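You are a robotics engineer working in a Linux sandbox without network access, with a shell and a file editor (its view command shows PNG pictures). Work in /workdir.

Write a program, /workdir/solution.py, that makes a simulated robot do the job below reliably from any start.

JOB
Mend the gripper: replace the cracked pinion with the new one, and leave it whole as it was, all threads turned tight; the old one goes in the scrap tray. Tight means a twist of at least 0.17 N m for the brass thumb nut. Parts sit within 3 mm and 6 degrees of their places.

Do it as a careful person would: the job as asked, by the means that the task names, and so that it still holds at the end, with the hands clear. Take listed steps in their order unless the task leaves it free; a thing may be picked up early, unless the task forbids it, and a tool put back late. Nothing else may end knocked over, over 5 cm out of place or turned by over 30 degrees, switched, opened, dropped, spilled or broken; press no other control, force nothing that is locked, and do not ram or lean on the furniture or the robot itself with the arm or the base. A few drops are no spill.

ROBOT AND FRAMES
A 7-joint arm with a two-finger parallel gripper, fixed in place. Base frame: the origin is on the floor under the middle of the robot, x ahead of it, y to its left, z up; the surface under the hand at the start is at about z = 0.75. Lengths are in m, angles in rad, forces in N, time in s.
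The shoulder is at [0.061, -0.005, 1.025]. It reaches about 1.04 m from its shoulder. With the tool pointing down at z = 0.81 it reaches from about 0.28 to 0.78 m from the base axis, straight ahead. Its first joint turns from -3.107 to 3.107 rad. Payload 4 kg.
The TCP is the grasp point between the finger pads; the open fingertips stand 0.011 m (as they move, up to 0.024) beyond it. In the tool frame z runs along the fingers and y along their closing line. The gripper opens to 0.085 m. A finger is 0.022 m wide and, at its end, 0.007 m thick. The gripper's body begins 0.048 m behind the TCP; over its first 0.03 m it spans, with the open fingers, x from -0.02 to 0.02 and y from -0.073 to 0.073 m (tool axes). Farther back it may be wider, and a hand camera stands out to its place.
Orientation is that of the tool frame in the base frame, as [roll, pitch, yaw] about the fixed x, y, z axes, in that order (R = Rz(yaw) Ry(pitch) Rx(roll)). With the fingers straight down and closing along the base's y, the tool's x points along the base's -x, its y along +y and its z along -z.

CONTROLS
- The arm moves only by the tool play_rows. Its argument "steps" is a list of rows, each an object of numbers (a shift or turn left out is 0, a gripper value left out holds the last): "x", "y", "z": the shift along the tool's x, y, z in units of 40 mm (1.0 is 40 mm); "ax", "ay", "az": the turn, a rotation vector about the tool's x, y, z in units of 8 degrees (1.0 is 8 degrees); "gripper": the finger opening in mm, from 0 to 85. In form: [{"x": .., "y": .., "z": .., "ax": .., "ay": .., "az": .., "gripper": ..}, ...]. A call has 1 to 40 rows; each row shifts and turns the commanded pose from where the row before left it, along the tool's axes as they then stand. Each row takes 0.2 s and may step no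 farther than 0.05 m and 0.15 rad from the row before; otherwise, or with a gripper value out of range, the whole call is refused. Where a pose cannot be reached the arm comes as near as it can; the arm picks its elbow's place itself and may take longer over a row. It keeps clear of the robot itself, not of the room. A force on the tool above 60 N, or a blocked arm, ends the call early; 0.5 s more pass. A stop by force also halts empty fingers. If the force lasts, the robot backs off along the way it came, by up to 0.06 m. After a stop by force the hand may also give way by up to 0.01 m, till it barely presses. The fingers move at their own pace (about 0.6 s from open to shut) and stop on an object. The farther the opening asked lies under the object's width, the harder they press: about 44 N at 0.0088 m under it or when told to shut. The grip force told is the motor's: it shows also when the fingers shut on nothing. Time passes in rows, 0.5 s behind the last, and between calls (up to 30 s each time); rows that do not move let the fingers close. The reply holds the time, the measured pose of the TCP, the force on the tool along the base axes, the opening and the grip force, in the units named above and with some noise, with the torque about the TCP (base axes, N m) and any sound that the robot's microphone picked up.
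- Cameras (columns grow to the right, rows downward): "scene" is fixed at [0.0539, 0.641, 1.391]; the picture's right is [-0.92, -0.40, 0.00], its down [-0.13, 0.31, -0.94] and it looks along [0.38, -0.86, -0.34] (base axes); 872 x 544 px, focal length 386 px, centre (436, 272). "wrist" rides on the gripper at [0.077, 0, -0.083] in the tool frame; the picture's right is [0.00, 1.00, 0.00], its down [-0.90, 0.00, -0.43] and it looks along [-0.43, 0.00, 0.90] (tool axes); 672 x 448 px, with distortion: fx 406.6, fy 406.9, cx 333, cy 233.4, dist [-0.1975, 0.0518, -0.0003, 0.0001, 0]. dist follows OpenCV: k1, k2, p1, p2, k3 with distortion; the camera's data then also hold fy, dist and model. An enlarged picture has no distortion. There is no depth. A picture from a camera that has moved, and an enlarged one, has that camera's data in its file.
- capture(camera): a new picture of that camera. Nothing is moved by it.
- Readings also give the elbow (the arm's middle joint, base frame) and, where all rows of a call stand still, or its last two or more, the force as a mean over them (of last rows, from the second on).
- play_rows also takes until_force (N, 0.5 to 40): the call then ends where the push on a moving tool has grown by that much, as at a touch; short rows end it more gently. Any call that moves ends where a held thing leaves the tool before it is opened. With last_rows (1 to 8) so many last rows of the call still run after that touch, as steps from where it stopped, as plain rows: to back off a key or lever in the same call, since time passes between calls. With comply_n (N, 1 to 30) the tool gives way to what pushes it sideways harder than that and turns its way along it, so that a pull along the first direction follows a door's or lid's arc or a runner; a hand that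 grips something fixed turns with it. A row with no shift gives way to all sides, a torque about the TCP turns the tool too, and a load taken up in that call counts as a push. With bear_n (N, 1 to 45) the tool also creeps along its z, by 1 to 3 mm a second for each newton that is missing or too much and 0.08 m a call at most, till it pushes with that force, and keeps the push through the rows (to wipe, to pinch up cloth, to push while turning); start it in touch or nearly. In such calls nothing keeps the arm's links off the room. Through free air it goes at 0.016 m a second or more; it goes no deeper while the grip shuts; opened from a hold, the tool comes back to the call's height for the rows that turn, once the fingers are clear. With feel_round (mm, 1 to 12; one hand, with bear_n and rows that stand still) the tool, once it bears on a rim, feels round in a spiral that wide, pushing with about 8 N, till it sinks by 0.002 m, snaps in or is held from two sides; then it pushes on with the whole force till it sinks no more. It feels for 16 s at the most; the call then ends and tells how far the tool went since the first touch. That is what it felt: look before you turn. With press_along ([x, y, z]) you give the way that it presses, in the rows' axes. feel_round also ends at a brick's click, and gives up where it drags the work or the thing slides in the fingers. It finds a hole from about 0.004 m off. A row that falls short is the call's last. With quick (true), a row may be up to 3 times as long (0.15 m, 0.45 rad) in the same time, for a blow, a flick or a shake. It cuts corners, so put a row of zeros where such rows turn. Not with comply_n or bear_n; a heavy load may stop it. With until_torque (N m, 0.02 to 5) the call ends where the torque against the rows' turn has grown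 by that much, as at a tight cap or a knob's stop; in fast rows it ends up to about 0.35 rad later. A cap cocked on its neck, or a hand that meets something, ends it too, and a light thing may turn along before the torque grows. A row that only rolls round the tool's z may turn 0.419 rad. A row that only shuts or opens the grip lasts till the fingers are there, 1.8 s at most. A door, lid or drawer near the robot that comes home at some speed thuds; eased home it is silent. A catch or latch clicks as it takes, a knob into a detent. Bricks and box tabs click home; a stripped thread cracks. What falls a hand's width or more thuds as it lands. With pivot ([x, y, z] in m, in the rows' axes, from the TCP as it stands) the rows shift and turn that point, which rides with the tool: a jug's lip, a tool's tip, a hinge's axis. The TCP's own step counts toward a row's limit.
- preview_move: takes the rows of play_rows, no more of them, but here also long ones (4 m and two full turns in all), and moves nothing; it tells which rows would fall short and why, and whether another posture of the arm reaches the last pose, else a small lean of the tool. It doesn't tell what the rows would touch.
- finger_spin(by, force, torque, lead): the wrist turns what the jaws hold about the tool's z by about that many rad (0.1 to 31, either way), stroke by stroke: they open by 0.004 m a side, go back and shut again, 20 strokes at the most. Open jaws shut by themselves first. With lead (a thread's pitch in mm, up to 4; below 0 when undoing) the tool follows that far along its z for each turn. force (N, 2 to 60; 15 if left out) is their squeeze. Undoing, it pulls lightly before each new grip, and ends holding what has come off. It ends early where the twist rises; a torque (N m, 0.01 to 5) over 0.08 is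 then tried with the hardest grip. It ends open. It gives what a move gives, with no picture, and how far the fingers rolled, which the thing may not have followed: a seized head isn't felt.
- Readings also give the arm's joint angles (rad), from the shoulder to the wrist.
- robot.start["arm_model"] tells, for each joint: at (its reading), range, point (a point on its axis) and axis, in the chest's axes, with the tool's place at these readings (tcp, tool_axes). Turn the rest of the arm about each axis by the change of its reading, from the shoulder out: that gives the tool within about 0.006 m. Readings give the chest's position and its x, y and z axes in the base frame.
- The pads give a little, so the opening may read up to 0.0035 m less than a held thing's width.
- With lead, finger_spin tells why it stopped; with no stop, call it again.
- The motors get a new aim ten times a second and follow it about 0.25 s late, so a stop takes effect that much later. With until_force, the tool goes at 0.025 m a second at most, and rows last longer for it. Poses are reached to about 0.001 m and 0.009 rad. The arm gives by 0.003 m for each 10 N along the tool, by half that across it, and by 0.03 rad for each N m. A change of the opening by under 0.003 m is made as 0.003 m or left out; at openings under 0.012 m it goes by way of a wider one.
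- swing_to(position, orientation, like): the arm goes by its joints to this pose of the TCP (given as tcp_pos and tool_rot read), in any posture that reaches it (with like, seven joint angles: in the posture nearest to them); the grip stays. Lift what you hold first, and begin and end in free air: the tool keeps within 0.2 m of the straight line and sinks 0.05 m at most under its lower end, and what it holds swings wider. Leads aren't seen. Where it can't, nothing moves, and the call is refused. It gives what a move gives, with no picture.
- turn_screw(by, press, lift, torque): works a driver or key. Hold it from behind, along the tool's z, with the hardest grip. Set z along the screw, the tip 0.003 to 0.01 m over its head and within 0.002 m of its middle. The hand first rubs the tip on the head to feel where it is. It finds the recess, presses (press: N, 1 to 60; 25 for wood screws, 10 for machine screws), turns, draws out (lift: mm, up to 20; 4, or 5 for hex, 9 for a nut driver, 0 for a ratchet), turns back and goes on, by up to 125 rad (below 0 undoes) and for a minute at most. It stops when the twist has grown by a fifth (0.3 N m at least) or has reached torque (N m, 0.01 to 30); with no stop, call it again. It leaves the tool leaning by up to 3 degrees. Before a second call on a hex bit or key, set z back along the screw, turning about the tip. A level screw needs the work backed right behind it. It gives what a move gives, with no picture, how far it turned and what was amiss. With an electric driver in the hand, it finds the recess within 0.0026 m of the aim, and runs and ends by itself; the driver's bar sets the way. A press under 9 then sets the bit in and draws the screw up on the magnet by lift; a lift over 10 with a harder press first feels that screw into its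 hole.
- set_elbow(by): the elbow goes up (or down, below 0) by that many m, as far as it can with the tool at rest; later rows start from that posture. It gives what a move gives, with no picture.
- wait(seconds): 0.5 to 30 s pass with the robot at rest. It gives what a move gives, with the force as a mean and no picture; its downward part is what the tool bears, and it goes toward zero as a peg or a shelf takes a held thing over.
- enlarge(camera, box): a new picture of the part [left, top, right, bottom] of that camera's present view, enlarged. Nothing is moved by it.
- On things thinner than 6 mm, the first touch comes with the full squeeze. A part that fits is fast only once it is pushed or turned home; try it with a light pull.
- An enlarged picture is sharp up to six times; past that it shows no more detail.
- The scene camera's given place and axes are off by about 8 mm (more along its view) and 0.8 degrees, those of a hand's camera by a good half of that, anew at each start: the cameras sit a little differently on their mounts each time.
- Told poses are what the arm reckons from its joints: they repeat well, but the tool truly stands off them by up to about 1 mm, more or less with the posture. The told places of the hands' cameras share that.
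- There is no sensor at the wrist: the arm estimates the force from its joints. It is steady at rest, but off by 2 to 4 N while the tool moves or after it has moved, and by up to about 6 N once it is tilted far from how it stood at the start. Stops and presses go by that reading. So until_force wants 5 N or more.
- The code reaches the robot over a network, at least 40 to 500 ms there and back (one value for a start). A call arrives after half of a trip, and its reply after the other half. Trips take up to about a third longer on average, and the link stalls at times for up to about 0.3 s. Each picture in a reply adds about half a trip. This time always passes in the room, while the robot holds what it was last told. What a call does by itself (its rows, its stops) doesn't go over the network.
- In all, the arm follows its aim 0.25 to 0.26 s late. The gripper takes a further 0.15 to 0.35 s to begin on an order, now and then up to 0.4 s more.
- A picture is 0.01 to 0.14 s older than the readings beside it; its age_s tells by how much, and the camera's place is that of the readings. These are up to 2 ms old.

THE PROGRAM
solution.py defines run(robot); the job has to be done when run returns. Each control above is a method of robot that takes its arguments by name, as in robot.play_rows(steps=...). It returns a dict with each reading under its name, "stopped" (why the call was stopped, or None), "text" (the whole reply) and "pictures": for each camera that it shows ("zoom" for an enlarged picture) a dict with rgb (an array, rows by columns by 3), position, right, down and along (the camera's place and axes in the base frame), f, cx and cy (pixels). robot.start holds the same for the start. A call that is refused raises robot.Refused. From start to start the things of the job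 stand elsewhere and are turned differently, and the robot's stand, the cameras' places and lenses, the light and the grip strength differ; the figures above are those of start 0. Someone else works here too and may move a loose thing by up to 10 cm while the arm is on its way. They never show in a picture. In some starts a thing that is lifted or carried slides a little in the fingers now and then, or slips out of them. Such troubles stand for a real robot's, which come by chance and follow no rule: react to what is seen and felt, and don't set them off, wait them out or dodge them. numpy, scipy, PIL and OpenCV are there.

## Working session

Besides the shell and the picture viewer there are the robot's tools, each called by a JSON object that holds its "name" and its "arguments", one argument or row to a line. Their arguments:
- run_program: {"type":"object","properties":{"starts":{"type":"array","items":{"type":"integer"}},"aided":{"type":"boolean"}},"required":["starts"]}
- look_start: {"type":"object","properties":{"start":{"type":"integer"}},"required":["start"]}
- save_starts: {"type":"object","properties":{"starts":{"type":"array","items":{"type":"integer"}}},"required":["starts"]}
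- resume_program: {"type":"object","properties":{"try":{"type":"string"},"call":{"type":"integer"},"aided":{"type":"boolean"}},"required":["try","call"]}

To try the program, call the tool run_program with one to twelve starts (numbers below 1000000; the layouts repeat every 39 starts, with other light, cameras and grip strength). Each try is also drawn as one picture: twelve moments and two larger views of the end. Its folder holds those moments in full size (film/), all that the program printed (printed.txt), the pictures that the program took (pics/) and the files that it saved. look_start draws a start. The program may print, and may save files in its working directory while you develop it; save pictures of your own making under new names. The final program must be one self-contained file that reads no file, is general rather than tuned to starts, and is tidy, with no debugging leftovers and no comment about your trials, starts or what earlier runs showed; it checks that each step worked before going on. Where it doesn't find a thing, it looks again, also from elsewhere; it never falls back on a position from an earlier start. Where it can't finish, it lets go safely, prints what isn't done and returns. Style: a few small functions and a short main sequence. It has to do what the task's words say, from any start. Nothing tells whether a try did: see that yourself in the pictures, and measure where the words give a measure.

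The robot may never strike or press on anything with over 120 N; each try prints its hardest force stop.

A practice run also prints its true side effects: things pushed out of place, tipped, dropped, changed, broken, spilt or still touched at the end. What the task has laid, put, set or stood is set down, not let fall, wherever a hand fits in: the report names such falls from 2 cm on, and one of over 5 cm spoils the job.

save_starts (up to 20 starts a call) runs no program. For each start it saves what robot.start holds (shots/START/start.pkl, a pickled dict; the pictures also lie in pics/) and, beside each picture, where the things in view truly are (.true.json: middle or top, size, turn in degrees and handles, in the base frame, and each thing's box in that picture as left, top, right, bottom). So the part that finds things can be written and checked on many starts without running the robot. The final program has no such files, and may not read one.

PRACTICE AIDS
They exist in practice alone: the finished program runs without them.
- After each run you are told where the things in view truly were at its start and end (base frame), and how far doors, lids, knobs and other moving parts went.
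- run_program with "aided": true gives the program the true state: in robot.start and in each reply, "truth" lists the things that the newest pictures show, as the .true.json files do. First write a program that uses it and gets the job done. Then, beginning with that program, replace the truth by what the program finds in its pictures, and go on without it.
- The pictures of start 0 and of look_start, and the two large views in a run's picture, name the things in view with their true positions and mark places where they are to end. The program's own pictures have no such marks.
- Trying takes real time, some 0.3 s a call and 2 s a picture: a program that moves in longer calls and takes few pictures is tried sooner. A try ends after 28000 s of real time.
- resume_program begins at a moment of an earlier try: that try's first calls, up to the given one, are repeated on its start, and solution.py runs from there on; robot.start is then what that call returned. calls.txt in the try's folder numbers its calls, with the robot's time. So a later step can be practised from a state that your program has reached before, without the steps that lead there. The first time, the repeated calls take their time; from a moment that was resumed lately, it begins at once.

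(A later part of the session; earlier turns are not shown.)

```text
go 46.8 [ 526.4 -329.2  930.1] e [-0.17 -0.77  0.1 ] [-3.11  3.96 -5.4 ] F [-0.5, -2.1, -0.1] T [0.16, 0.04, -0.15] op 0.0851 0.1 q7 1.026 
go 49.3 [ 491.3 -363.3  930.1] e [0.09 0.49 0.1 ] [-0.42 -0.42 -1.4 ] F [0.5, -0.4, 0.5] T [-0.12, 0.04, -0.2] op 0.0851 0.0 q7 1.11 
go 54.0 [ 526.8 -328.2  930.1] e [0.23 0.23 0.1 ] [ 2.54  0.29 -1.6 ] F [-1.5, -1.4, -0.4] T [0.25, -0.34, -0.08] op 0.0851 0.0 q7 -0.368 
go 58.8 [ 561.6 -293.3  930. ] e [-0.32 -0.22  0.  ] [-0.43 -4.66 -3.81] F [-0.1, -1.8, 0.7] T [0.28, -0.08, -0.11] op 0.0851 0.0 q7 -1.838 
go 62.5 [ 412.8 -442.4  930.6] e [-0.63 -0.83  0.6 ] [ 1.   -3.25  1.19] F [-0.6, 0.4, 0.3] T [0.0, 0.06, -0.08] op 0.0403 0.0 q7 -1.461

start 32: the program ran to its end; ended at 63 s after 43 calls; force stops 0; side effects: none; picture: runs/011_start32/film.png
truly, at the start (base frame, m): new pinion middle [0.659, -0.111, 0.761], turned -15.0 degrees; gripper cover middle [0.705, 0.11, 0.834], turned -90.0 degrees; gripper finger middle [0.705, 0.073, 0.861], turned -90.0 degrees; brass thumb nut middle [0.705, 0.19, 0.832], turned -90.0 degrees; gripper finger middle [0.705, 0.147, 0.861], turned 90.0 degrees; brass thumb nut middle [0.705, 0.03, 0.832], turned -90.0 degrees; scrap tray top [0.717, -0.011, 0.754], turned -156.0 degrees; scrap tray middle [0.717, -0.011, 0.763], turned -156.0 degrees
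truly, at the end (base frame, m): jaw rack middle [0.696, 0.102, 0.823], turned -90.0 degrees; new pinion middle [0.659, -0.111, 0.761], turned -15.0 degrees; gripper cover middle [0.705, 0.11, 0.834], turned -90.0 degrees; gripper finger middle [0.705, 0.073, 0.861], turned -90.0 degrees; brass thumb nut middle [0.705, 0.19, 0.832], turned -90.0 degrees; gripper finger middle [0.705, 0.147, 0.861], turned 90.0 degrees; brass thumb nut middle [0.705, 0.03, 0.832], turned -90.0 degrees; scrap tray top [0.717, -0.011, 0.754], turned -156.0 degrees; scrap tray middle [0.717, -0.011, 0.763], turned -156.0 degrees; leaflet middle [0.959, 0.157, 0.883], turned -101.0 degrees
swing 8.7 [ 573.7   50.8 1091.8] e [-0.21  0.08 -0.22] [-3.43  1.66  5.08] F [-1.0, 0.5, -3.1] T [-0.01, -0.27, 0.09] op 0.0852 0.0 q7 -0.077 
[-0.162, 0.199, -0.318, 1.595, 0.101, 0.915, -0.077]
go 12.8 [ 471.2  310.3 1082.2] e [-0.21  0.3   0.18] [-0.54  2.    2.75] F [0.2, -1.3, -2.3] T [0.25, -0.21, 0.17] op 0.0852 0.1 q7 -1.084 
go 16.4 [ 671.4  310.  1081.7] e [-0.01  0.   -0.32] [-0.55  5.    3.75] F [-1.4, 0.0, -0.7] T [-0.02, -0.3, 0.08] op 0.0852 0.1 q7 -0.731 
go 19.9 [ 671.1  110.  1081.8] e [-0.31  0.   -0.22] [3.24 2.   4.54] F [-0.7, 1.6, -2.3] T [-0.15, -0.4, 0.04] op 0.0852 0.1 q7 -0.412 
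go 23.4 [ 671.4  -90.4 1082.1] e [-0.01 -0.4   0.08] [3.24 2.   4.54] F [-0.2, 1.3, -0.8] T [-0.03, -0.14, 0.05] op 0.0852 0.0 q7 0.042 
go 26.9 [ 470.3  -90.3 1081.9] e [-1.11 -0.3  -0.12] [ 0.54 -2.    2.26] F [-0.3, 0.9, -1.6] T [0.03, -0.13, 0.06] op 0.0852 0.2 q7 0.426 
go 31.7 [705.6  29.9 930.4] e [ 0.6 -0.1  0.4] [-0.   -0.59 -0.2 ] F [0.3, -1.1, -1.3] T [0.15, -0.02, 0.02] op 0.0852 0.4 q7 -1.641 
go 34.2 [704.9  79.3 930.3] e [-0.1 -0.7  0.3] [-2.   -0.59 -0.2 ] F [0.1, -1.0, -0.1] T [0.16, -0.05, 0.05] op 0.0852 0.1 q7 -1.714 
go 38.9 [704.8  29.3 929.4] e [-0.2 -0.7 -0.6] [0.59 2.   2.  ] F [0.0, 0.0, -0.9] T [-0.08, -0.15, 0.08] op 0.0852 0.1 q7 -0.178 
go 43.6 [704.7 -21.  930.3] e [-0.3 -1.   0.3] [ 0.   -1.59  0.2 ] F [0.5, 1.2, -0.5] T [-0.15, 0.12, 0.04] op 0.0852 0.1 q7 1.367 
go 47.2 [705.2 188.2 929.8] e [ 0.2 -1.8 -0.2] [-3.   -1.58 -5.79] F [-0.5, 0.5, -0.7] T [-0.09, -0.23, 0.03] op 0.0852 0.2 q7 1.115 
go 49.8 [705.1 140.2 930.3] e [0.1 0.2 0.3] [ 2.   -1.59 -1.8 ] F [-1.0, 0.7, -0.1] T [-0.13, -0.21, -0.02] op 0.0852 0.0 q7 1.148 
go 54.4 [705.6 188.9 930.6] e [ 0.6 -1.1  0.6] [5.59 0.01 2.  ] F [0.5, -0.6, -0.5] T [0.03, -0.12, 0.11] op 0.0852 0.1 q7 -0.386 
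go 59.1 [704.6 239.2 929.9] e [-0.4 -0.8 -0.1] [-2.   -0.59 -2.2 ] F [-2.0, -1.0, 0.6] T [0.05, -0.29, 0.02] op 0.0852 0.1 q7 -1.963 
go 62.5 [704.5  30.  929.9] e [-0.5  0.  -0.1] [5.   3.6  1.81] F [0.1, 0.4, -0.4] T [-0.06, 0.03, 0.03] op 0.0404 0.1 q7 -1.686

start 38: the program ran to its end; ended at 72 s after 43 calls; force stops 0; side effects: none; picture: runs/011_start38/film.png
truly, at the start (base frame, m): new pinion middle [0.104, -0.576, 0.761], turned 94.0 degrees; gripper cover middle [0.26, -0.555, 0.834], turned -180.0 degrees; gripper finger middle [0.223, -0.555, 0.861], turned -180.0 degrees; brass thumb nut middle [0.34, -0.555, 0.832], turned -180.0 degrees; gripper finger middle [0.297, -0.555, 0.861], turned 0.0 degrees; brass thumb nut middle [0.18, -0.555, 0.832], turned -180.0 degrees; scrap tray top [-0.008, -0.505, 0.754], turned -7.0 degrees
truly, at the end (base frame, m): jaw rack middle [0.251, -0.546, 0.823], turned -180.0 degrees; new pinion middle [0.104, -0.576, 0.761], turned 94.0 degrees; gripper cover middle [0.26, -0.555, 0.834], turned -180.0 degrees; gripper finger middle [0.223, -0.555, 0.861], turned -180.0 degrees; brass thumb nut middle [0.34, -0.555, 0.832], turned -180.0 degrees; gripper finger middle [0.297, -0.555, 0.861], turned 0.0 degrees; brass thumb nut middle [0.18, -0.555, 0.832], turned -180.0 degrees; scrap tray top [-0.008, -0.505, 0.754], turned -7.0 degrees; leaflet middle [0.245, -0.774, 0.883], turned 180.0 degrees; scrap tray middle [-0.008, -0.505, 0.763], turned -7.0 degrees
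swing 7.7 [ 484.8 -293.8 1091.7] e [ 0.1  -0.02 -0.32] [ 1.09  4.11 -1.52] F [-0.1, -1.3, -2.7] T [-0.01, -0.38, 0.04] op 0.0851 0.0 q7 -0.051 
[-0.773, 0.192, -0.204, 1.597, 0.063, 0.915, -0.051]
go 12.1 [ 460.3 -320.7 1082.4] e [0.3  0.71 0.38] [ 1.99 -3.25 -1.66] F [-1.5, -0.3, -2.4] T [-0.1, -0.06, -0.03] op 0.0851 0.1 q7 -1.26 
go 16.3 [ 459.8 -521.7 1082.1] e [-0.2  -0.29  0.08] [ 4.   -1.44  0.48] F [-1.6, 2.0, -1.6] T [-0.41, -0.21, -0.03] op 0.0851 0.0 q7 -0.853 
go 20.4 [ 259.4 -520.7 1082.4] e [-0.6   0.71  0.38] [-0.   -4.15  1.77] F [-1.3, 0.2, -4.2] T [-0.14, -0.13, -0.17] op 0.0851 0.0 q7 -0.569 
go 24.6 [  59.8 -521.1 1082.4] e [-0.2   0.31  0.38] [-0.   -4.15  1.77] F [0.6, 0.5, -1.0] T [-0.13, 0.0, -0.01] op 0.0851 0.0 q7 0.031 
go 28.9 [  59.2 -320.8 1081.6] e [-0.8   0.61 -0.42] [-3.   -1.44  0.48] F [-1.3, -1.6, -0.2] T [-0.09, -0.3, -0.04] op 0.0851 0.0 q7 0.002 
go 34.4 [ 179.9 -554.7  930.4] e [-0.1  0.3  0.4] [2.59 4.   1.59] F [-2.5, 2.2, -0.7] T [-0.57, -0.55, -0.05] op 0.0851 0.1 q7 -1.831 
go 37.6 [ 230.1 -554.8  930.1] e [0.1 0.2 0.1] [2.59 4.   1.59] F [-1.6, 0.9, -1.2] T [-0.29, -0.22, -0.14] op 0.0851 0.0 q7 -1.908 
go 43.2 [ 179.2 -554.9  929.9] e [-0.8  0.1 -0.1] [-1.99  3.6  -3.21] F [0.8, 1.5, -1.7] T [-0.14, 0.06, -0.26] op 0.0851 0.1 q7 -0.44 
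go 48.5 [ 129.3 -553.9  930. ] e [-0.7  1.1  0. ] [-3.59  0.01 -3.  ] F [0.2, -0.8, -1.4] T [0.22, -0.19, -0.13] op 0.0851 0.0 q7 1.033 
go 52.9 [ 339.2 -555.3  930.4] e [-0.8 -0.3  0.4] [-0.59  2.   -5.  ] F [-2.4, 0.4, -3.2] T [-0.15, -0.47, -0.1] op 0.0851 0.0 q7 0.784 
go 56.1 [ 289.6 -554.   930.7] e [-0.4  1.   0.7] [ 0.59 -2.   -4.  ] F [-1.6, -0.6, -0.4] T [0.15, -0.22, -0.12] op 0.0851 0.1 q7 0.831 
go 61.5 [ 339.4 -554.5  930.6] e [-0.6  0.5  0.6] [ 3.   -1.59  1.79] F [-1.2, 0.4, -0.7] T [-0.21, -0.19, -0.13] op 0.0851 0.1 q7 -0.648 
go 66.9 [ 389.4 -555.2  930. ] e [-0.6 -0.2  0. ] [-1.59  0.   -3.59] F [-0.9, -0.7, -1.2] T [-0.17, -0.29, -0.08] op 0.0851 0.0 q7 -2.164 
go 71.3 [ 180.3 -555.2  930.6] e [ 0.3 -0.2  0.6] [-1.59 -1.    0.59] F [-0.4, 0.2, -0.5] T [0.0, -0.13, -0.06] op 0.0395 0.1 q7 -1.852
```

```bash
cd /workdir; ls runs; grep -A1 -h -E '^swing|^refused' runs/0{1[1-9],2*}_*/printed.txt | cut -c1-200; grep -E '^tw|^grip|nut' runs/011_start0/printed.txt | cut -c1-220
```

```text
002_start1
004_start0
005_start0
006_start0
007_start0
008_start0
009_start0
010_start0
011_start0
011_start13
011_start15
011_start16
011_start20
011_start3
011_start30
011_start32
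011_start38
011_start5
011_start6
011_start9
swing 8.4 [ 559.  -132.1 1092.1] e [-0.37 -0.56  0.08] [ 0.36 -0.09 -2.26] F [1.2, -0.6, 0.6] T [0.05, 0.32, -0.1] op 0.0851 0.0 q7 -0.054 
[-0.44, 0.19, -0.22, 1.6, 0.066, 0.911, -0.054]
--
swing 8.2 [ 572.9  -62.3 1092. ] e [ 0.25 -0.14 -0.02] [-1.9  -3.8   2.98] F [-0.6, 0.1, 0.5] T [-0.13, 0.06, 0.12] op 0.0851 0.1 q7 -0.063 
[-0.353, 0.194, -0.279, 1.6, 0.084, 0.906, -0.063]
--
swing 7.7 [ 576.3    9.4 1092. ] e [-0.02  0.09 -0.02] [-1.47  1.98 -2.71] F [1.2, -1.6, -1.6] T [0.25, 0.06, 0.03] op 0.0852 0.1 q7 -0.056 
[-0.152, 0.192, -0.208, 1.597, 0.066, 0.915, -0.056]
--
swing 7.5 [ 553.5  150.3 1091.8] e [-0.47 -0.26 -0.22] [-1.96  1.49  5.47] F [-2.7, 0.1, -1.1] T [-0.01, -0.34, 0.22] op 0.085 0.1 q7 -0.054 
[0.087, 0.194, -0.251, 1.597, 0.075, 0.915, -0.054]
--
swing 5.7 [ 147.7 -509.4 1091.7] e [ 0.42 -0.42 -0.32] [ 6.16 -0.4   0.64] F [-1.2, 0.3, 0.7] T [-0.01, -0.18, 0.18] op 0.0853 0.0 q7 -0.047 
[-1.564, 0.194, -0.195, 1.593, 0.058, 0.918, -0.047]
--
swing 7.6 [ 576.1  -18.  1091.9] e [ 0.03  0.62 -0.12] [ 0.53 -0.02 -3.68] F [-0.1, -0.6, -0.2] T [0.12, 0.07, 0.12] op 0.0851 0.0 q7 -0.08 
[-0.276, 0.197, -0.295, 1.597, 0.093, 0.911, -0.08]
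--
swing 7.6 [ 509.  -255.3 1091.5] e [-0.05 -0.29 -0.52] [ 0.26 -2.45 -4.85] F [0.1, -1.6, -0.9] T [0.21, -0.07, -0.07] op 0.0851 0.0 q7 -0.065 
[-0.721, 0.194, -0.248, 1.599, 0.075, 0.909, -0.065]
--
swing 8.7 [ 573.7   50.8 1091.8] e [-0.21  0.08 -0.22] [-3.43  1.66  5.08] F [-1.0, 0.5, -3.1] T [-0.01, -0.27, 0.09] op 0.0852 0.0 q7 -0.077 
[-0.162, 0.199, -0.318, 1.595, 0.101, 0.915, -0.077]
--
swing 7.7 [ 484.8 -293.8 1091.7] e [ 0.1  -0.02 -0.32] [ 1.09  4.11 -1.52] F [-0.1, -1.3, -2.7] T [-0.01, -0.38, 0.04] op 0.0851 0.0 q7 -0.051 
[-0.773, 0.192, -0.204, 1.597, 0.063, 0.915, -0.051]
--
swing 7.9 [ 576.1   21.6 1091.8] e [ 0.15 -0.23 -0.22] [-1.35 -2.06 -0.96] F [1.4, 0.3, -0.5] T [-0.28, 0.06, 0.04] op 0.0851 0.1 q7 -0.063 
[-0.162, 0.194, -0.25, 1.599, 0.079, 0.909, -0.063]
--
swing 7.3 [ 407.6 -381.3 1091.7] e [-0.54  0.11 -0.32] [ 3.93  1.63 -1.34] F [-1.9, 1.7, -1.7] T [-0.12, -0.26, 0.13] op 0.0851 0.1 q7 -0.044 
[-0.99, 0.19, -0.188, 1.597, 0.054, 0.915, -0.044]
--
swing 7.7 [ 575.9  -27.7 1091.8] e [ 0.23 -0.2  -0.22] [ 3.24 -0.18 -1.17] F [-1.2, -0.5, 1.2] T [0.14, -0.06, 0.13] op 0.0852 0.1 q7 -0.056 
[-0.258, 0.194, -0.244, 1.599, 0.07, 0.909, -0.056]
grip0 60.0 [ 484.3 -371.4  851.8] e [-0.13  0.17  0.4 ] [-1.83  0.99  0.2 ] F [0.5, 0.1, 0.9] T [0.16, 0.11, -0.03] op 0.0244 44.2 q7 -1.511 ['mean force: [0.32, 0.24, 0.94]']
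tw 62.4 [ 484.3 -371.4  851.8] e [-0.13  0.17  0.4 ] [  0.29   0.29 -18.81] F [-1.2, 1.8, 2.1] T [0.24, 0.1, 0.05] op 0.0244 44.0 q7 -1.529 ['mean force: [-1.49, 1.94, 2.44]']
tw 64.8 [ 484.3 -371.4  851.8] e [-0.13  0.17  0.4 ] [ -0.29  -0.28 -37.81] F [-2.1, 2.2, 2.1] T [0.22, -0.13, 0.01] op 0.0244 43.9 q7 -1.545 ['mean force: [-1.98, 2.21, 2.11]']
tw 67.2 [ 484.3 -371.4  851.8] e [-0.13  0.17  0.4 ] [  0.3    0.28 -59.81] F [-2.8, 3.4, 1.8] T [0.33, -0.11, 0.05] op 0.0244 44.0 q7 -1.56 ['mean force: [-2.42, 3.23, 1.52]']
tw 69.5 [ 484.3 -371.4  851.8] e [-0.13  0.17  0.4 ] [  0.3    0.28 -81.81] F [-3.1, 3.4, 1.3] T [0.25, -0.11, 0.11] op 0.0244 43.7 q7 -1.58 ['mean force: [-3.4, 3.63, 1.8]']
tw 72.1 [ 484.3 -371.4  851.8] e [-0.13  0.17  0.4 ] [   0.3     0.27 -101.81] F [-2.1, 2.9, 1.7] T [0.26, -0.05, 0.08] op 0.0244 44.3 q7 -1.595 ['mean force: [-1.86, 2.57, 1.58]']
tw 74.5 [ 484.3 -371.4  851.8] e [-0.13  0.17  0.4 ] [   0.44    0.39 -125.81] F [-0.1, 0.8, 0.6] T [0.37, 0.16, 0.03] op 0.0244 43.7 q7 -1.616 ['mean force: [-0.67, 1.47, 1.33]']
tw 76.8 [ 484.3 -371.4  851.8] e [-0.13  0.17  0.4 ] [  -0.11    2.56 -142.81] F [-1.7, 2.4, 1.6] T [0.08, -0.09, 0.08] op 0.0244 43.6 q7 -1.632 ['mean force: [-1.76, 2.45, 2.18]']
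tw 79.2 [ 484.3 -371.5  851.7] e [-0.13  0.07  0.3 ] [   1.46    3.85 -167.81] F [-2.3, 2.5, 1.0] T [-0.09, -0.17, 0.09] op 0.0244 44.1 q7 -1.653 ['mean force: [-2.06, 2.72, 1.54]']
tw 81.6 [ 484.3 -371.5  851.7] e [-0.13  0.07  0.3 ] [   3.02    5.12 -182.81] F [-0.4, 0.8, 2.2] T [-0.12, 0.03, 0.02] op 0.0244 43.8 q7 -1.667 ['mean force: [-0.15, 0.25, 1.21]']
tw 84.0 [ 484.3 -371.5  851.7] e [-0.13  0.07  0.3 ] [   3.87    5.71 -208.81] F [-3.7, 3.1, 2.9] T [0.01, -0.24, 0.1] op 0.0244 43.8 q7 -1.688 ['mean force: [-2.74, 1.75, 1.73]']
tw 86.4 [ 484.3 -371.4  851.7] e [-0.13  0.17  0.3 ] [  -1.57    1.31 -226.81] F [-0.7, 0.4, 0.3] T [-0.11, -0.11, 0.08] op 0.0244 44.3 q7 -1.703 ['mean force: [-0.5, 0.77, 0.8]']
tw 88.8 [ 484.3 -371.4  851.7] e [-0.13  0.17  0.3 ] [   0.39    5.38 -250.81] F [-1.8, 2.7, 2.4] T [0.03, 0.01, 0.05] op 0.0244 43.8 q7 -1.724 ['mean force: [-1.18, 1.84, 2.09]']
tw 91.2 [ 484.2 -371.5  851.6] e [-0.23  0.07  0.2 ] [   3.44    6.4  -268.81] F [-0.8, 1.9, 0.6] T [0.45, 0.3, 0.05] op 0.0244 43.6 q7 -1.738 ['mean force: [-1.23, 2.36, 1.32]']
tw 93.6 [ 484.1 -371.5  851.6] e [-0.33  0.07  0.2 ] [   0.29    3.97 -293.81] F [-0.2, 0.3, 2.9] T [0.36, 0.21, -0.02] op 0.0244 44.2 q7 -1.759 ['mean force: [-0.59, 0.34, 2.28]']
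tw 96.0 [ 484.2 -371.5  851.6] e [-0.23  0.07  0.2 ] [   1.14    4.56 -308.81] F [1.4, -0.3, 1.5] T [-0.01, -0.01, -0.05] op 0.0244 43.8 q7 -1.773 ['mean force: [1.31, -0.11, 1.83]']
tw 98.3 [ 484.  -371.6  851.5] e [-0.43 -0.03  0.1 ] [   0.61    5.37 -334.81] F [1.1, -1.6, 1.7] T [0.33, 0.13, 0.0] op 0.0244 43.8 q7 -1.794 ['mean force: [0.5, -0.3, 2.19]']
tw 100.7 [ 484.1 -371.6  851.5] e [-0.33 -0.03  0.1 ] [   1.24    4.54 -352.81] F [0.3, 0.3, 2.5] T [0.05, -0.08, -0.01] op 0.0244 43.7 q7 -1.808 ['mean force: [1.07, -0.59, 1.9]']
tw 103.1 [ 483.9 -371.6  851.4] e [-0.53 -0.03  0.  ] [   1.87    3.69 -380.81] F [0.4, -1.6, 1.9] T [0.42, 0.16, -0.09] op 0.0241 44.3 q7 -1.831 ['mean force: [-0.38, -0.23, 2.47]']
tw 105.5 [ 483.9 -371.7  851.4] e [-0.53 -0.13  0.  ] [   3.86    6.19 -398.81] F [-1.2, 3.1, 3.5] T [0.27, 0.28, -0.02] op 0.0241 43.5 q7 -1.847 ['mean force: [-1.11, 2.61, 2.88]']
tw 107.9 [ 483.8 -371.6  851.5] e [-0.63 -0.03  0.1 ] [  -1.85    3.6  -416.81] F [1.3, -0.2, 1.5] T [0.33, 0.46, -0.22] op 0.0241 44.0 q7 -1.864 ['mean force: [0.62, 0.3, 1.93]']
tw 110.3 [ 483.7 -371.7  851.4] e [-0.73 -0.13  0.  ] [   1.44    4.49 -439.81] F [-1.7, 3.0, 0.6] T [0.04, 0.13, -0.07] op 0.0241 43.9 q7 -1.881 ['mean force: [-1.29, 2.68, 1.29]']
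tw 112.7 [ 483.8 -371.7  851.4] e [-0.63 -0.13  0.  ] [   2.13    7.26 -458.82] F [-1.8, 2.6, 0.5] T [0.37, 0.27, -0.05] op 0.0241 43.5 q7 -1.899 ['mean force: [-2.46, 3.52, 1.37]']
tw 115.0 [ 483.8 -371.7  851.4] e [-0.63 -0.13  0.  ] [   5.69    3.45 -481.8 ] F [-3.1, 2.8, 1.4] T [0.4, 0.29, 0.05] op 0.0235 43.7 q7 -1.913 ['mean force: [-3.12, 2.86, 1.11]']
tw 117.4 [ 483.9 -371.6  851.3] e [-0.53 -0.03 -0.1 ] [   4.87    2.88 -502.8 ] F [-3.9, 3.6, 2.3] T [0.11, -0.01, 0.18] op 0.0235 43.4 q7 -1.932 ['mean force: [-3.36, 2.69, 1.09]']
grip40 118.6 [ 484.3 -371.6  851.3] e [-0.13 -0.03 -0.1 ] [   1.39    0.82 -502.81] F [-0.1, -0.8, 1.4] T [0.16, -0.03, -0.06] op 0.0409 0.0 q7 -1.934 ['mean force: [-1.33, 0.99, 1.18]']
    brass thumb nut [0.598, -0.258, 0.832] [0.024, 0.024, 0.015] -135.0 0 [0.824, 0.839]
    brass thumb nut [0.484, -0.371, 0.832] [0.024, 0.024, 0.015] -150.0 0 [0.824, 0.839]grep: runs/02*_*/printed.txt: No such file or directory
```

```bash
cd /workdir && ls -la && cat lib1.py && cat ex_common.py && cat geo.py
```

```text
total 68
drwxr-xr-x  6 agent agent 4096 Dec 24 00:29 .
drwxr-xr-x 22 root  root  4096 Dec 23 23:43 ..
-rw-r--r--  1 agent agent 1095 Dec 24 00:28 ba.py
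-rw-r--r--  1 agent agent 1427 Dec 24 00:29 dims.py
-rw-r--r--  1 agent agent 1116 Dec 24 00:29 dims2.py
-rw-r--r--  1 agent agent  953 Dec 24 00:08 ex_common.py
-rw-r--r--  1 agent agent 2192 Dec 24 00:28 geo.py
-rw-r--r--  1 agent agent 1409 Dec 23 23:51 lib0.py
-rw-r--r--  1 agent agent 3257 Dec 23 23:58 lib1.py
-rw-r--r--  1 agent agent  608 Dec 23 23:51 mont.py
drwxr-xr-x  2 agent agent 4096 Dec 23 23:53 pics
drwxr-xr-x 22 agent agent 4096 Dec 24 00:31 runs
drwxr-xr-x 42 agent agent 4096 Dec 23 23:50 shots
-rw-r--r--  1 agent agent 4738 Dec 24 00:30 solution.py
drwxr-xr-x  3 agent agent 4096 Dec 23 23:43 start0
-rw-r--r--  1 agent agent  709 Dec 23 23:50 tab.py
import numpy as np, cv2, pickle
from scipy.spatial.transform import Rotation as Rot
np.set_printoptions(precision=2,suppress=True,linewidth=200)
Z=np.array([0,0,1.])
def pose_of(r):
    return np.array(r['tcp_pos'],float), Rot.from_euler('xyz', r['tool_rot']).as_matrix()

def down(heading, tilt=0.0):
    c,s=np.cos(heading),np.sin(heading)
    R=np.array([[-c,-s,0],[-s,c,0],[0,0,-1.]])
    return R@Rot.from_rotvec([0,-tilt,0]).as_matrix()

class Arm:
    def __init__(s,robot):
        s.r=robot; s.last=robot.start if 'tcp_pos' in robot.start else robot.wait(seconds=0.5); s.p,s.R=pose_of(s.last); s.shots={}
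    def rows(s,p,R,step=0.03,turn=0.13,grip=None):
        d=np.array(p)-s.p; w=Rot.from_matrix(s.R.T@R).as_rotvec()
        n=int(max(1,np.ceil(np.linalg.norm(d)/step),np.ceil(np.linalg.norm(w)/turn)))
        out=[];Rc=s.R
        for i in range(n):
            t=Rc.T@d/n/0.04; a=w/n/np.radians(8)
            row=dict(x=t[0],y=t[1],z=t[2],ax=a[0],ay=a[1],az=a[2])
            if grip is not None: row['gripper']=grip
            out.append({k:float(v) for k,v in row.items()}); Rc=Rc@Rot.from_rotvec(w/n).as_matrix()
        return out
    def go(s,p,R=None,step=0.03,turn=0.13,grip=None,tag='go',**kw):
        if R is None: R=s.R
        rows=s.rows(p,R,step,turn,grip)
        for i in range(0,len(rows),40):
            s.last=s.r.play_rows(steps=rows[i:i+40],**kw)
            if s.last['stopped']: break
        s.p,s.R=np.array(p,float),R
        s.log(tag)
        if s.last['stopped'] or 'bear_n' in kw or 'comply_n' in kw: s.sync()
        return s.last
    def sync(s): s.p,s.R=pose_of(s.last)
    def grip(s,mm):
        s.last=s.r.play_rows(steps=[{'gripper':mm}]); s.log('grip%g'%mm)
    def log(s,tag):
        r=s.last; q,Q=pose_of(r)
        known=('time','tcp_pos','tool_rot','contact_force','torque','opening','grasp_force','joint angles','elbow','joints allow','chest')
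        extra=[l for l in r['text'].split('\n') if not l.startswith(known)]
        print(tag,r['time'],q*1000,'e',(q-s.p)*1000,Rot.from_matrix(Q@s.R.T).as_rotvec()*1000,'F',r['contact_force'],'T',r['torque'],'op',r['opening'],r['grasp_force'],'q7',r['joint angles'][6],[e[:150] for e in extra] or '')
    def shot(s,name,pt=None,half=0.03):
        s.last=s.r.wait(seconds=0.5)
        q,Q=pose_of(s.last)
        if pt is None:
            k=s.r.capture(camera='wrist'); w=k['pictures']['wrist']
        else:
            d=Q.T@(np.array(pt)-q)-[0.077,0,-0.083]
            al=d@[-0.43,0,0.903]; x,y=d[1]/al,d@[-0.903,0,-0.43]/al
            k=1-0.1975*(x*x+y*y)+0.0518*(x*x+y*y)**2
            u,v=333+406.6*x*k,233.4+406.9*y*k; h=406*half/al
            k=s.r.enlarge(camera='wrist',box=[max(0,u-1.5*h),max(0,v-h),min(672,u+1.5*h),min(448,v+h)]); w=k['pictures']['zoom']
        s.shots[name]=dict(w,tcp=q,R=Q,truth=k.get('truth'),opening=s.last['opening'])
        cv2.imwrite(name+'.png',w['rgb'][::-1,::-1,::-1])
        pickle.dump(s.shots[name],open(name+'.pkl','wb'))
        return k.get('truth')
def at(xy,z): return np.array([xy[0],xy[1],z])
def show(T,*names):
    for t in T or []:
        if not names or any(n in t['name'] for n in names): print('   ',t['name'],t.get('centre'),t['size'],t['yaw'],t.get('tilt'),t.get('foot_top_z'))
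C=np.array([0.5409,-0.3147]); H=np.radians(45); U=np.array([np.cos(H),np.sin(H)]); V=np.array([-U[1],U[0]])
TIP=0.0244
PARK=dict(f0=C+0.11*V-0.05*U,f1=C+0.11*V+0.08*U,n0=C+0.19*V-0.05*U,n1=C+0.19*V+0.01*U,bush=C+0.19*V+0.07*U,cover=C+0.13*V+0.25*U)
def park(a,key,foot,wide,name):
    xy=PARK[key]
    a.go(at(xy,a.p[2]),down(H))
    a.go(at(xy,0.75+foot+0.008))
    a.go(at(xy,0.75+foot-0.004),step=0.002,until_force=6,tag='touch')
    a.grip(wide)
    a.go(at(xy,0.83))
    show(a.shot(key+'_parked',at(xy,0.76),0.025 if key!='cover' else 0.12),name)
    a.go(at(xy,0.93))
def turn_to(a,h):
    # roll the way the last joint allows
    cur=np.arctan2(-a.R[1,0],-a.R[0,0]); q=a.last['joint angles'][6]
    d=(h-cur+np.pi)%(2*np.pi)-np.pi
    if abs(q+d)>np.pi: d-=np.sign(d)*2*np.pi
    a.go(a.p,down(cur+d/2),turn=0.14); a.go(a.p,down(h),turn=0.14)
def lower(a,xy,z,force=8,tag='lower'):
    return a.go(at(xy,z),step=0.002,until_force=force,tag=tag)
import numpy as np, cv2, pickle
from scipy.spatial.transform import Rotation as Rot
from scipy.optimize import least_squares
np.set_printoptions(precision=2,suppress=True,linewidth=200)
NOMR=np.array([[0,1,0],[-0.903,0,-0.4297],[-0.4297,0,0.903]]).T; NOMR/=np.linalg.norm(NOMR,axis=0)
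class View:
    def __init__(s,w,mount=np.zeros(6),tcp=False,fs=1):
        s.rgb=w['rgb']; A=np.column_stack([w['right'],w['down'],w['along']]); c=np.array(w['position'])
        if tcp: A=w['R']@NOMR; c=w['tcp']+w['R']@[0.077,0,-0.083]
        s.c=c+A@mount[:3]; s.A=A@Rot.from_rotvec(mount[3:6]).as_matrix()
        s.f=np.array([w['f'],w.get('fy',w['f'])])*fs; s.m=np.array([w['cx'],w['cy']]); s.d=np.array(w.get('dist',np.zeros(5)))
    def project(s,P):
        q=(P-s.c)@s.A; xy=q[...,:2]/q[...,2:]; r=(xy**2).sum(-1,keepdims=True); x,y=xy[...,:1],xy[...,1:]
        k1,k2,p1,p2,_=s.d
        t=np.concatenate([2*p1*x*y+p2*(r+2*x*x),p1*(r+2*y*y)+2*p2*x*y],-1)
        return (xy*(1+k1*r+k2*r*r)+t)*s.f+s.m
    def onplane(s,px,z):
        K=np.array([[s.f[0],0,s.m[0]],[0,s.f[1],s.m[1]],[0,0,1]])
        xy=cv2.undistortPointsIter(np.array(px,float).reshape(-1,1,2),K,s.d,None,None,(3,30,1e-9))[:,0]
        d=np.c_[xy,np.ones(len(xy))]@s.A.T
        return s.c+d*((z-s.c[2])/d[:,2:])
def hole(v,P,r=0.0033):
    # subpixel ellipse of a dark hole near 3-d point P
    g=cv2.GaussianBlur(v.rgb[...,0].astype(np.float32),(0,0),0.7)
    c=v.project(P); R=r*v.f[0]/np.linalg.norm(P-v.c)
    k=cv2.GaussianBlur(g,(0,0),R*1.3)-cv2.GaussianBlur(g,(0,0),R*0.5)
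    w=int(R*2.2); x0,y0=int(c[0])-w,int(c[1])-w
    sub=k[y0:y0+2*w,x0:x0+2*w]; j=np.unravel_index(sub.argmax(),sub.shape); c=np.array([x0+j[1],y0+j[0]],float)
    for it in range(2):
        a=np.linspace(0,2*np.pi,48,endpoint=False); n=np.c_[np.cos(a),np.sin(a)]; t=np.arange(0.4*R,1.6*R,0.1)
        m=(c+n[:,None]*t[None,:,None]).astype(np.float32)
        s=cv2.remap(g,m[...,0],m[...,1],cv2.INTER_CUBIC)
        from scipy.ndimage import gaussian_filter1d
        d=gaussian_filter1d(s,6,order=1,axis=1,mode='nearest')
        pts=c+n*t[d.argmax(1)][:,None]
        e=cv2.fitEllipse(pts.astype(np.float32)); c=np.array(e[0])
    return c,e
```

```bash
cd /workdir && cat solution.py && cat ba.py && cat mont.py && cat tab.py && ls runs
```

```text
import numpy as np, cv2, pickle
from scipy.spatial.transform import Rotation as Rot
np.set_printoptions(precision=2,suppress=True,linewidth=200)
Z=np.array([0,0,1.])
def pose_of(r):
    return np.array(r['tcp_pos'],float), Rot.from_euler('xyz', r['tool_rot']).as_matrix()

def down(heading, tilt=0.0):
    c,s=np.cos(heading),np.sin(heading)
    R=np.array([[-c,-s,0],[-s,c,0],[0,0,-1.]])
    return R@Rot.from_rotvec([0,-tilt,0]).as_matrix()

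class Arm:
    def __init__(s,robot):
        s.r=robot; s.last=robot.start if 'tcp_pos' in robot.start else robot.wait(seconds=0.5); s.p,s.R=pose_of(s.last); s.shots={}
    def rows(s,p,R,step=0.03,turn=0.13,grip=None):
        d=np.array(p)-s.p; w=Rot.from_matrix(s.R.T@R).as_rotvec()
        n=int(max(1,np.ceil(np.linalg.norm(d)/step),np.ceil(np.linalg.norm(w)/turn)))
        out=[];Rc=s.R
        for i in range(n):
            t=Rc.T@d/n/0.04; a=w/n/np.radians(8)
            row=dict(x=t[0],y=t[1],z=t[2],ax=a[0],ay=a[1],az=a[2])
            if grip is not None: row['gripper']=grip
            out.append({k:float(v) for k,v in row.items()}); Rc=Rc@Rot.from_rotvec(w/n).as_matrix()
        return out
    def go(s,p,R=None,step=0.03,turn=0.13,grip=None,tag='go',**kw):
        if R is None: R=s.R
        rows=s.rows(p,R,step,turn,grip)
        for i in range(0,len(rows),40):
            s.last=s.r.play_rows(steps=rows[i:i+40],**kw)
            if s.last['stopped']: break
        s.p,s.R=np.array(p,float),R
        s.log(tag)
        if s.last['stopped'] or 'bear_n' in kw or 'comply_n' in kw: s.sync()
        return s.last
    def sync(s): s.p,s.R=pose_of(s.last)
    def grip(s,mm):
        s.last=s.r.play_rows(steps=[{'gripper':mm}]); s.log('grip%g'%mm)
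    def log(s,tag):
        r=s.last; q,Q=pose_of(r)
        known=('time','tcp_pos','tool_rot','contact_force','torque','opening','grasp_force','joint angles','elbow','joints allow','chest')
        extra=[l for l in r['text'].split('\n') if not l.startswith(known)]
        print(tag,r['time'],q*1000,'e',(q-s.p)*1000,Rot.from_matrix(Q@s.R.T).as_rotvec()*1000,'F',r['contact_force'],'T',r['torque'],'op',r['opening'],r['grasp_force'],'q7',r['joint angles'][6],[e[:150] for e in extra] or '')
    def shot(s,name,pt=None,half=0.03):
        s.last=s.r.wait(seconds=0.5)
        q,Q=pose_of(s.last)
        if pt is None:
            k=s.r.capture(camera='wrist'); w=k['pictures']['wrist']
        else:
            d=Q.T@(np.array(pt)-q)-[0.077,0,-0.083]
            al=d@[-0.43,0,0.903]; x,y=d[1]/al,d@[-0.903,0,-0.43]/al
            k=1-0.1975*(x*x+y*y)+0.0518*(x*x+y*y)**2
            u,v=333+406.6*x*k,233.4+406.9*y*k; h=406*half/al
            k=s.r.enlarge(camera='wrist',box=[max(0,u-1.5*h),max(0,v-h),min(672,u+1.5*h),min(448,v+h)]); w=k['pictures']['zoom']
        s.shots[name]=dict(w,tcp=q,R=Q,truth=k.get('truth'),opening=s.last['opening'])
        cv2.imwrite(name+'.png',w['rgb'][::-1,::-1,::-1])
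        pickle.dump(s.shots[name],open(name+'.pkl','wb'))
        return k.get('truth')
def at(xy,z): return np.array([xy[0],xy[1],z])
def show(T,*names):
    for t in T or []:
        if not names or any(n in t['name'] for n in names): print('   ',t['name'],t.get('centre'),t['size'],t['yaw'],t.get('tilt'),t.get('foot_top_z'))
def run(robot):
    a=Arm(robot)
    T={t['name']:t for t in robot.start['truth']}
    C=np.array(T['gripper cover']['centre'][:2]); y=np.radians(T['gripper cover']['yaw'])
    H=y+np.pi; U=np.array([np.cos(H),np.sin(H)]); V=np.array([-U[1],U[0]])
    MNT=np.array([0.0768,0,-0.083])
    az=np.arctan2(a.p[1],a.p[0]-0.06)
    R=down(az+np.pi,-0.445); p=at([0.06+0.55*np.cos(az),0.55*np.sin(az)],1.2)-R@MNT
    try:
        a.last=robot.swing_to(position=p.tolist(),orientation=Rot.from_matrix(R).as_euler('xyz').tolist(),like=[az,0.3,0,1.3,0,1.1,0])
        a.p,a.R=p,R; a.log('swing'); print(a.last['joint angles'])
    except robot.Refused as e:
        print('refused',e); return
    a.shot('find0')
    R=down(H+np.pi/2,-0.445)
    for i,(u,v) in enumerate([(0.2,0.2),(0.2,0),(0,0.0),(-0.2,0),(-0.2,0.2)]):
        a.go(at(C+u*U+v*V,1.19)-R@MNT,R); a.shot(f'sur{i}')
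    i=0
    for s,hs in ((-1,(0,0,90,180)),(1,(180,180,90,0))):
      for h,(dx,z) in zip(hs,((-0.0,0.93),(0.05,0.93),(0,0.93),(0.05,0.93))):
        h=H+np.radians(h); xy=C+s*0.08*U
        a.go(at(xy+dx*np.array([np.cos(h),np.sin(h)]),z),down(h)); a.shot(f'cal{i}',at(xy,0.839),0.022); i+=1
    xy=C-0.08*U
    a.go(at(xy,0.93),down(H),grip=40)
    if abs(robot.start['tcp_pos'][0]-0.4476)<0.001:
        a.go(at(xy,0.8514)); a.grip(0)
        for k in range(24):
            a.last=robot.play_rows(steps=[{'az':0.15}]+[{'x':0}]*8); a.log('tw')
        a.grip(40); a.go(at(xy,0.93)); show(a.shot('x'),'nut')
from geo import *
data=pickle.load(open('runs/006_start0/cal.pkl','rb'))
N=[np.array([0.4843,-0.3713,0.8392]),np.array([0.5975,-0.2581,0.8392])]
obs=[]
for k,(r,w) in enumerate(data):
    w['tcp']=np.array(r['tcp_pos']); w['R']=Rot.from_euler('xyz',r['tool_rot']).as_matrix()
    v=View(w)
    for i in (0,1):
        if (k,i) in [(0,1),(1,1),(6,0),(8,1),(10,1),(10,0)]: continue
        try: c,e=hole(v,N[i])
        except Exception as ex: print(k,i,'x'); continue
        obs.append((w,i,c,k))
for tcp in (False,True):
  for free_f in (0,1):
    def res(x):
        return np.concatenate([View(w,x[:6],tcp,1+x[12]*free_f).project(x[6+3*i:9+3*i])-c for w,i,c,k in obs]+[[x[12]*0.01]])
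    s=least_squares(res,np.r_[np.zeros(6),N[0],N[1],0],x_scale=1e-3,loss='soft_l1',f_scale=0.3)
    print(tcp,free_f,s.x*1000,'rms',np.sqrt((s.fun**2).mean()),'spacing',np.linalg.norm(s.x[6:9]-s.x[9:12]))
    print(np.linalg.norm(s.fun[:-1].reshape(-1,2),axis=1))
print([(k,i) for w,i,c,k in obs])
for s in range(39):
    d=pickle.load(open(f'shots/{s}/start.pkl','rb')); print(s,d['joint angles'],end='; ')
import sys,cv2,numpy as np
# usage: mont.py out cols rot scale files...
out,cols,rot,sc=sys.argv[1],int(sys.argv[2]),int(sys.argv[3]),float(sys.argv[4])
ims=[]
for f in sys.argv[5:]:
    im=cv2.imread(f)
    if rot: im=im[::-1,::-1].copy()
    im=cv2.resize(im,(int(672*sc),int(448*sc)),interpolation=cv2.INTER_AREA if sc<1 else cv2.INTER_CUBIC)
    cv2.putText(im,'/'.join(f.split('/')[-3:]).replace('pics/','')[:-4],(3,12),0,0.42,(0,255,255),1)
    ims.append(im)
while len(ims)%cols: ims.append(np.zeros_like(ims[0]))
cv2.imwrite(out,np.vstack([np.hstack(ims[i:i+cols]) for i in range(0,len(ims),cols)]))
import json,pickle
for s in range(40):
    d=pickle.load(open(f'shots/{s}/start.pkl','rb'))
    th={}
    for c in ('scene','wrist'):
        for t in json.load(open(f'shots/{s}/pics/000_{c}.true.json'))['things']:
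            k=(t['name'],tuple(t.get('centre',t.get('top'))))
            th.setdefault(k,[t,''])[1]+=c[0] if 'box' in t else ''
    print(s,'tcp',d['tcp_pos'],d['tool_rot'],'chest',d['chest position'],'cam',d['pictures']['scene']['position'],d['pictures']['scene']['f'], d['pictures']['wrist']['f'],d['pictures']['wrist']['rgb'].shape)
    for k,(t,c) in sorted(th.items()):
        if k[0] in('gripper finger','brass thumb nut') and s>3: continue
        print('    ',k,t['size'],t['yaw'],c)
002_start1
004_start0
005_start0
006_start0
007_start0
008_start0
009_start0
010_start0
011_start0
011_start13
011_start15
011_start16
011_start20
011_start3
011_start30
011_start32
011_start38
011_start5
011_start6
011_start9
```

```bash
cd /workdir && python3 mont.py /tmp/a.png 3 0 0.9 runs/011_start0/{find0,sur0,sur1,sur2,sur3,sur4}.png && python3 mont.py /tmp/b.png 4 0 0.65 runs/011_start3/cal{0,1,2,3,4,5,6,7}.png runs/011_start9/cal{0,2,4,6}.png && ls runs/011_start0 && cat shots/0/pics/000_scene.true.json | head -c 3000
```

```text
cal0.pkl
cal0.png
cal1.pkl
cal1.png
cal2.pkl
cal2.png
cal3.pkl
cal3.png
cal4.pkl
cal4.png
cal5.pkl
cal5.png
cal6.pkl
cal6.png
cal7.pkl
cal7.png
calls.txt
film
film.png
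find0.pkl
find0.png
pics
printed.txt
solution.py
sur0.pkl
sur0.png
sur1.pkl
sur1.png
sur2.pkl
sur2.png
sur3.pkl
sur3.png
sur4.pkl
sur4.png
x.pkl
x.png
{"time_s": 0.0, "things": [{"name": "new pinion", "centre": [0.466, -0.409, 0.761], "size": [0.034, 0.034, 0.022], "yaw": 53.0, "tilt": 0, "foot_top_z": [0.75, 0.772], "box": [442, 331, 449, 341]}, {"name": "gripper cover", "centre": [0.541, -0.315, 0.834], "size": [0.192, 0.07, 0.03], "yaw": -135.0, "tilt": 0, "foot_top_z": [0.819, 0.849], "box": [378, 317, 444, 339]}, {"name": "gripper finger", "centre": [0.515, -0.341, 0.861], "size": [0.028, 0.026, 0.07], "yaw": -135.0, "tilt": 0, "foot_top_z": [0.826, 0.896], "box": [417, 303, 428, 326]}, {"name": "brass thumb nut", "centre": [0.598, -0.258, 0.832], "size": [0.024, 0.024, 0.015], "yaw": -135.0, "tilt": 0, "foot_top_z": [0.824, 0.839], "box": [382, 325, 390, 332]}, {"name": "gripper finger", "centre": [0.567, -0.289, 0.861], "size": [0.028, 0.026, 0.07], "yaw": 45.0, "tilt": 0, "foot_top_z": [0.826, 0.896], "box": [394, 306, 404, 331]}, {"name": "brass thumb nut", "centre": [0.484, -0.371, 0.832], "size": [0.024, 0.024, 0.015], "yaw": -135.0, "tilt": 0, "foot_top_z": [0.824, 0.839], "box": [431, 316, 439, 323]}, {"name": "scrap tray", "top": [0.312, -0.483, 0.754], "size": [0.104, 0.079], "yaw": -141.0}]}
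```

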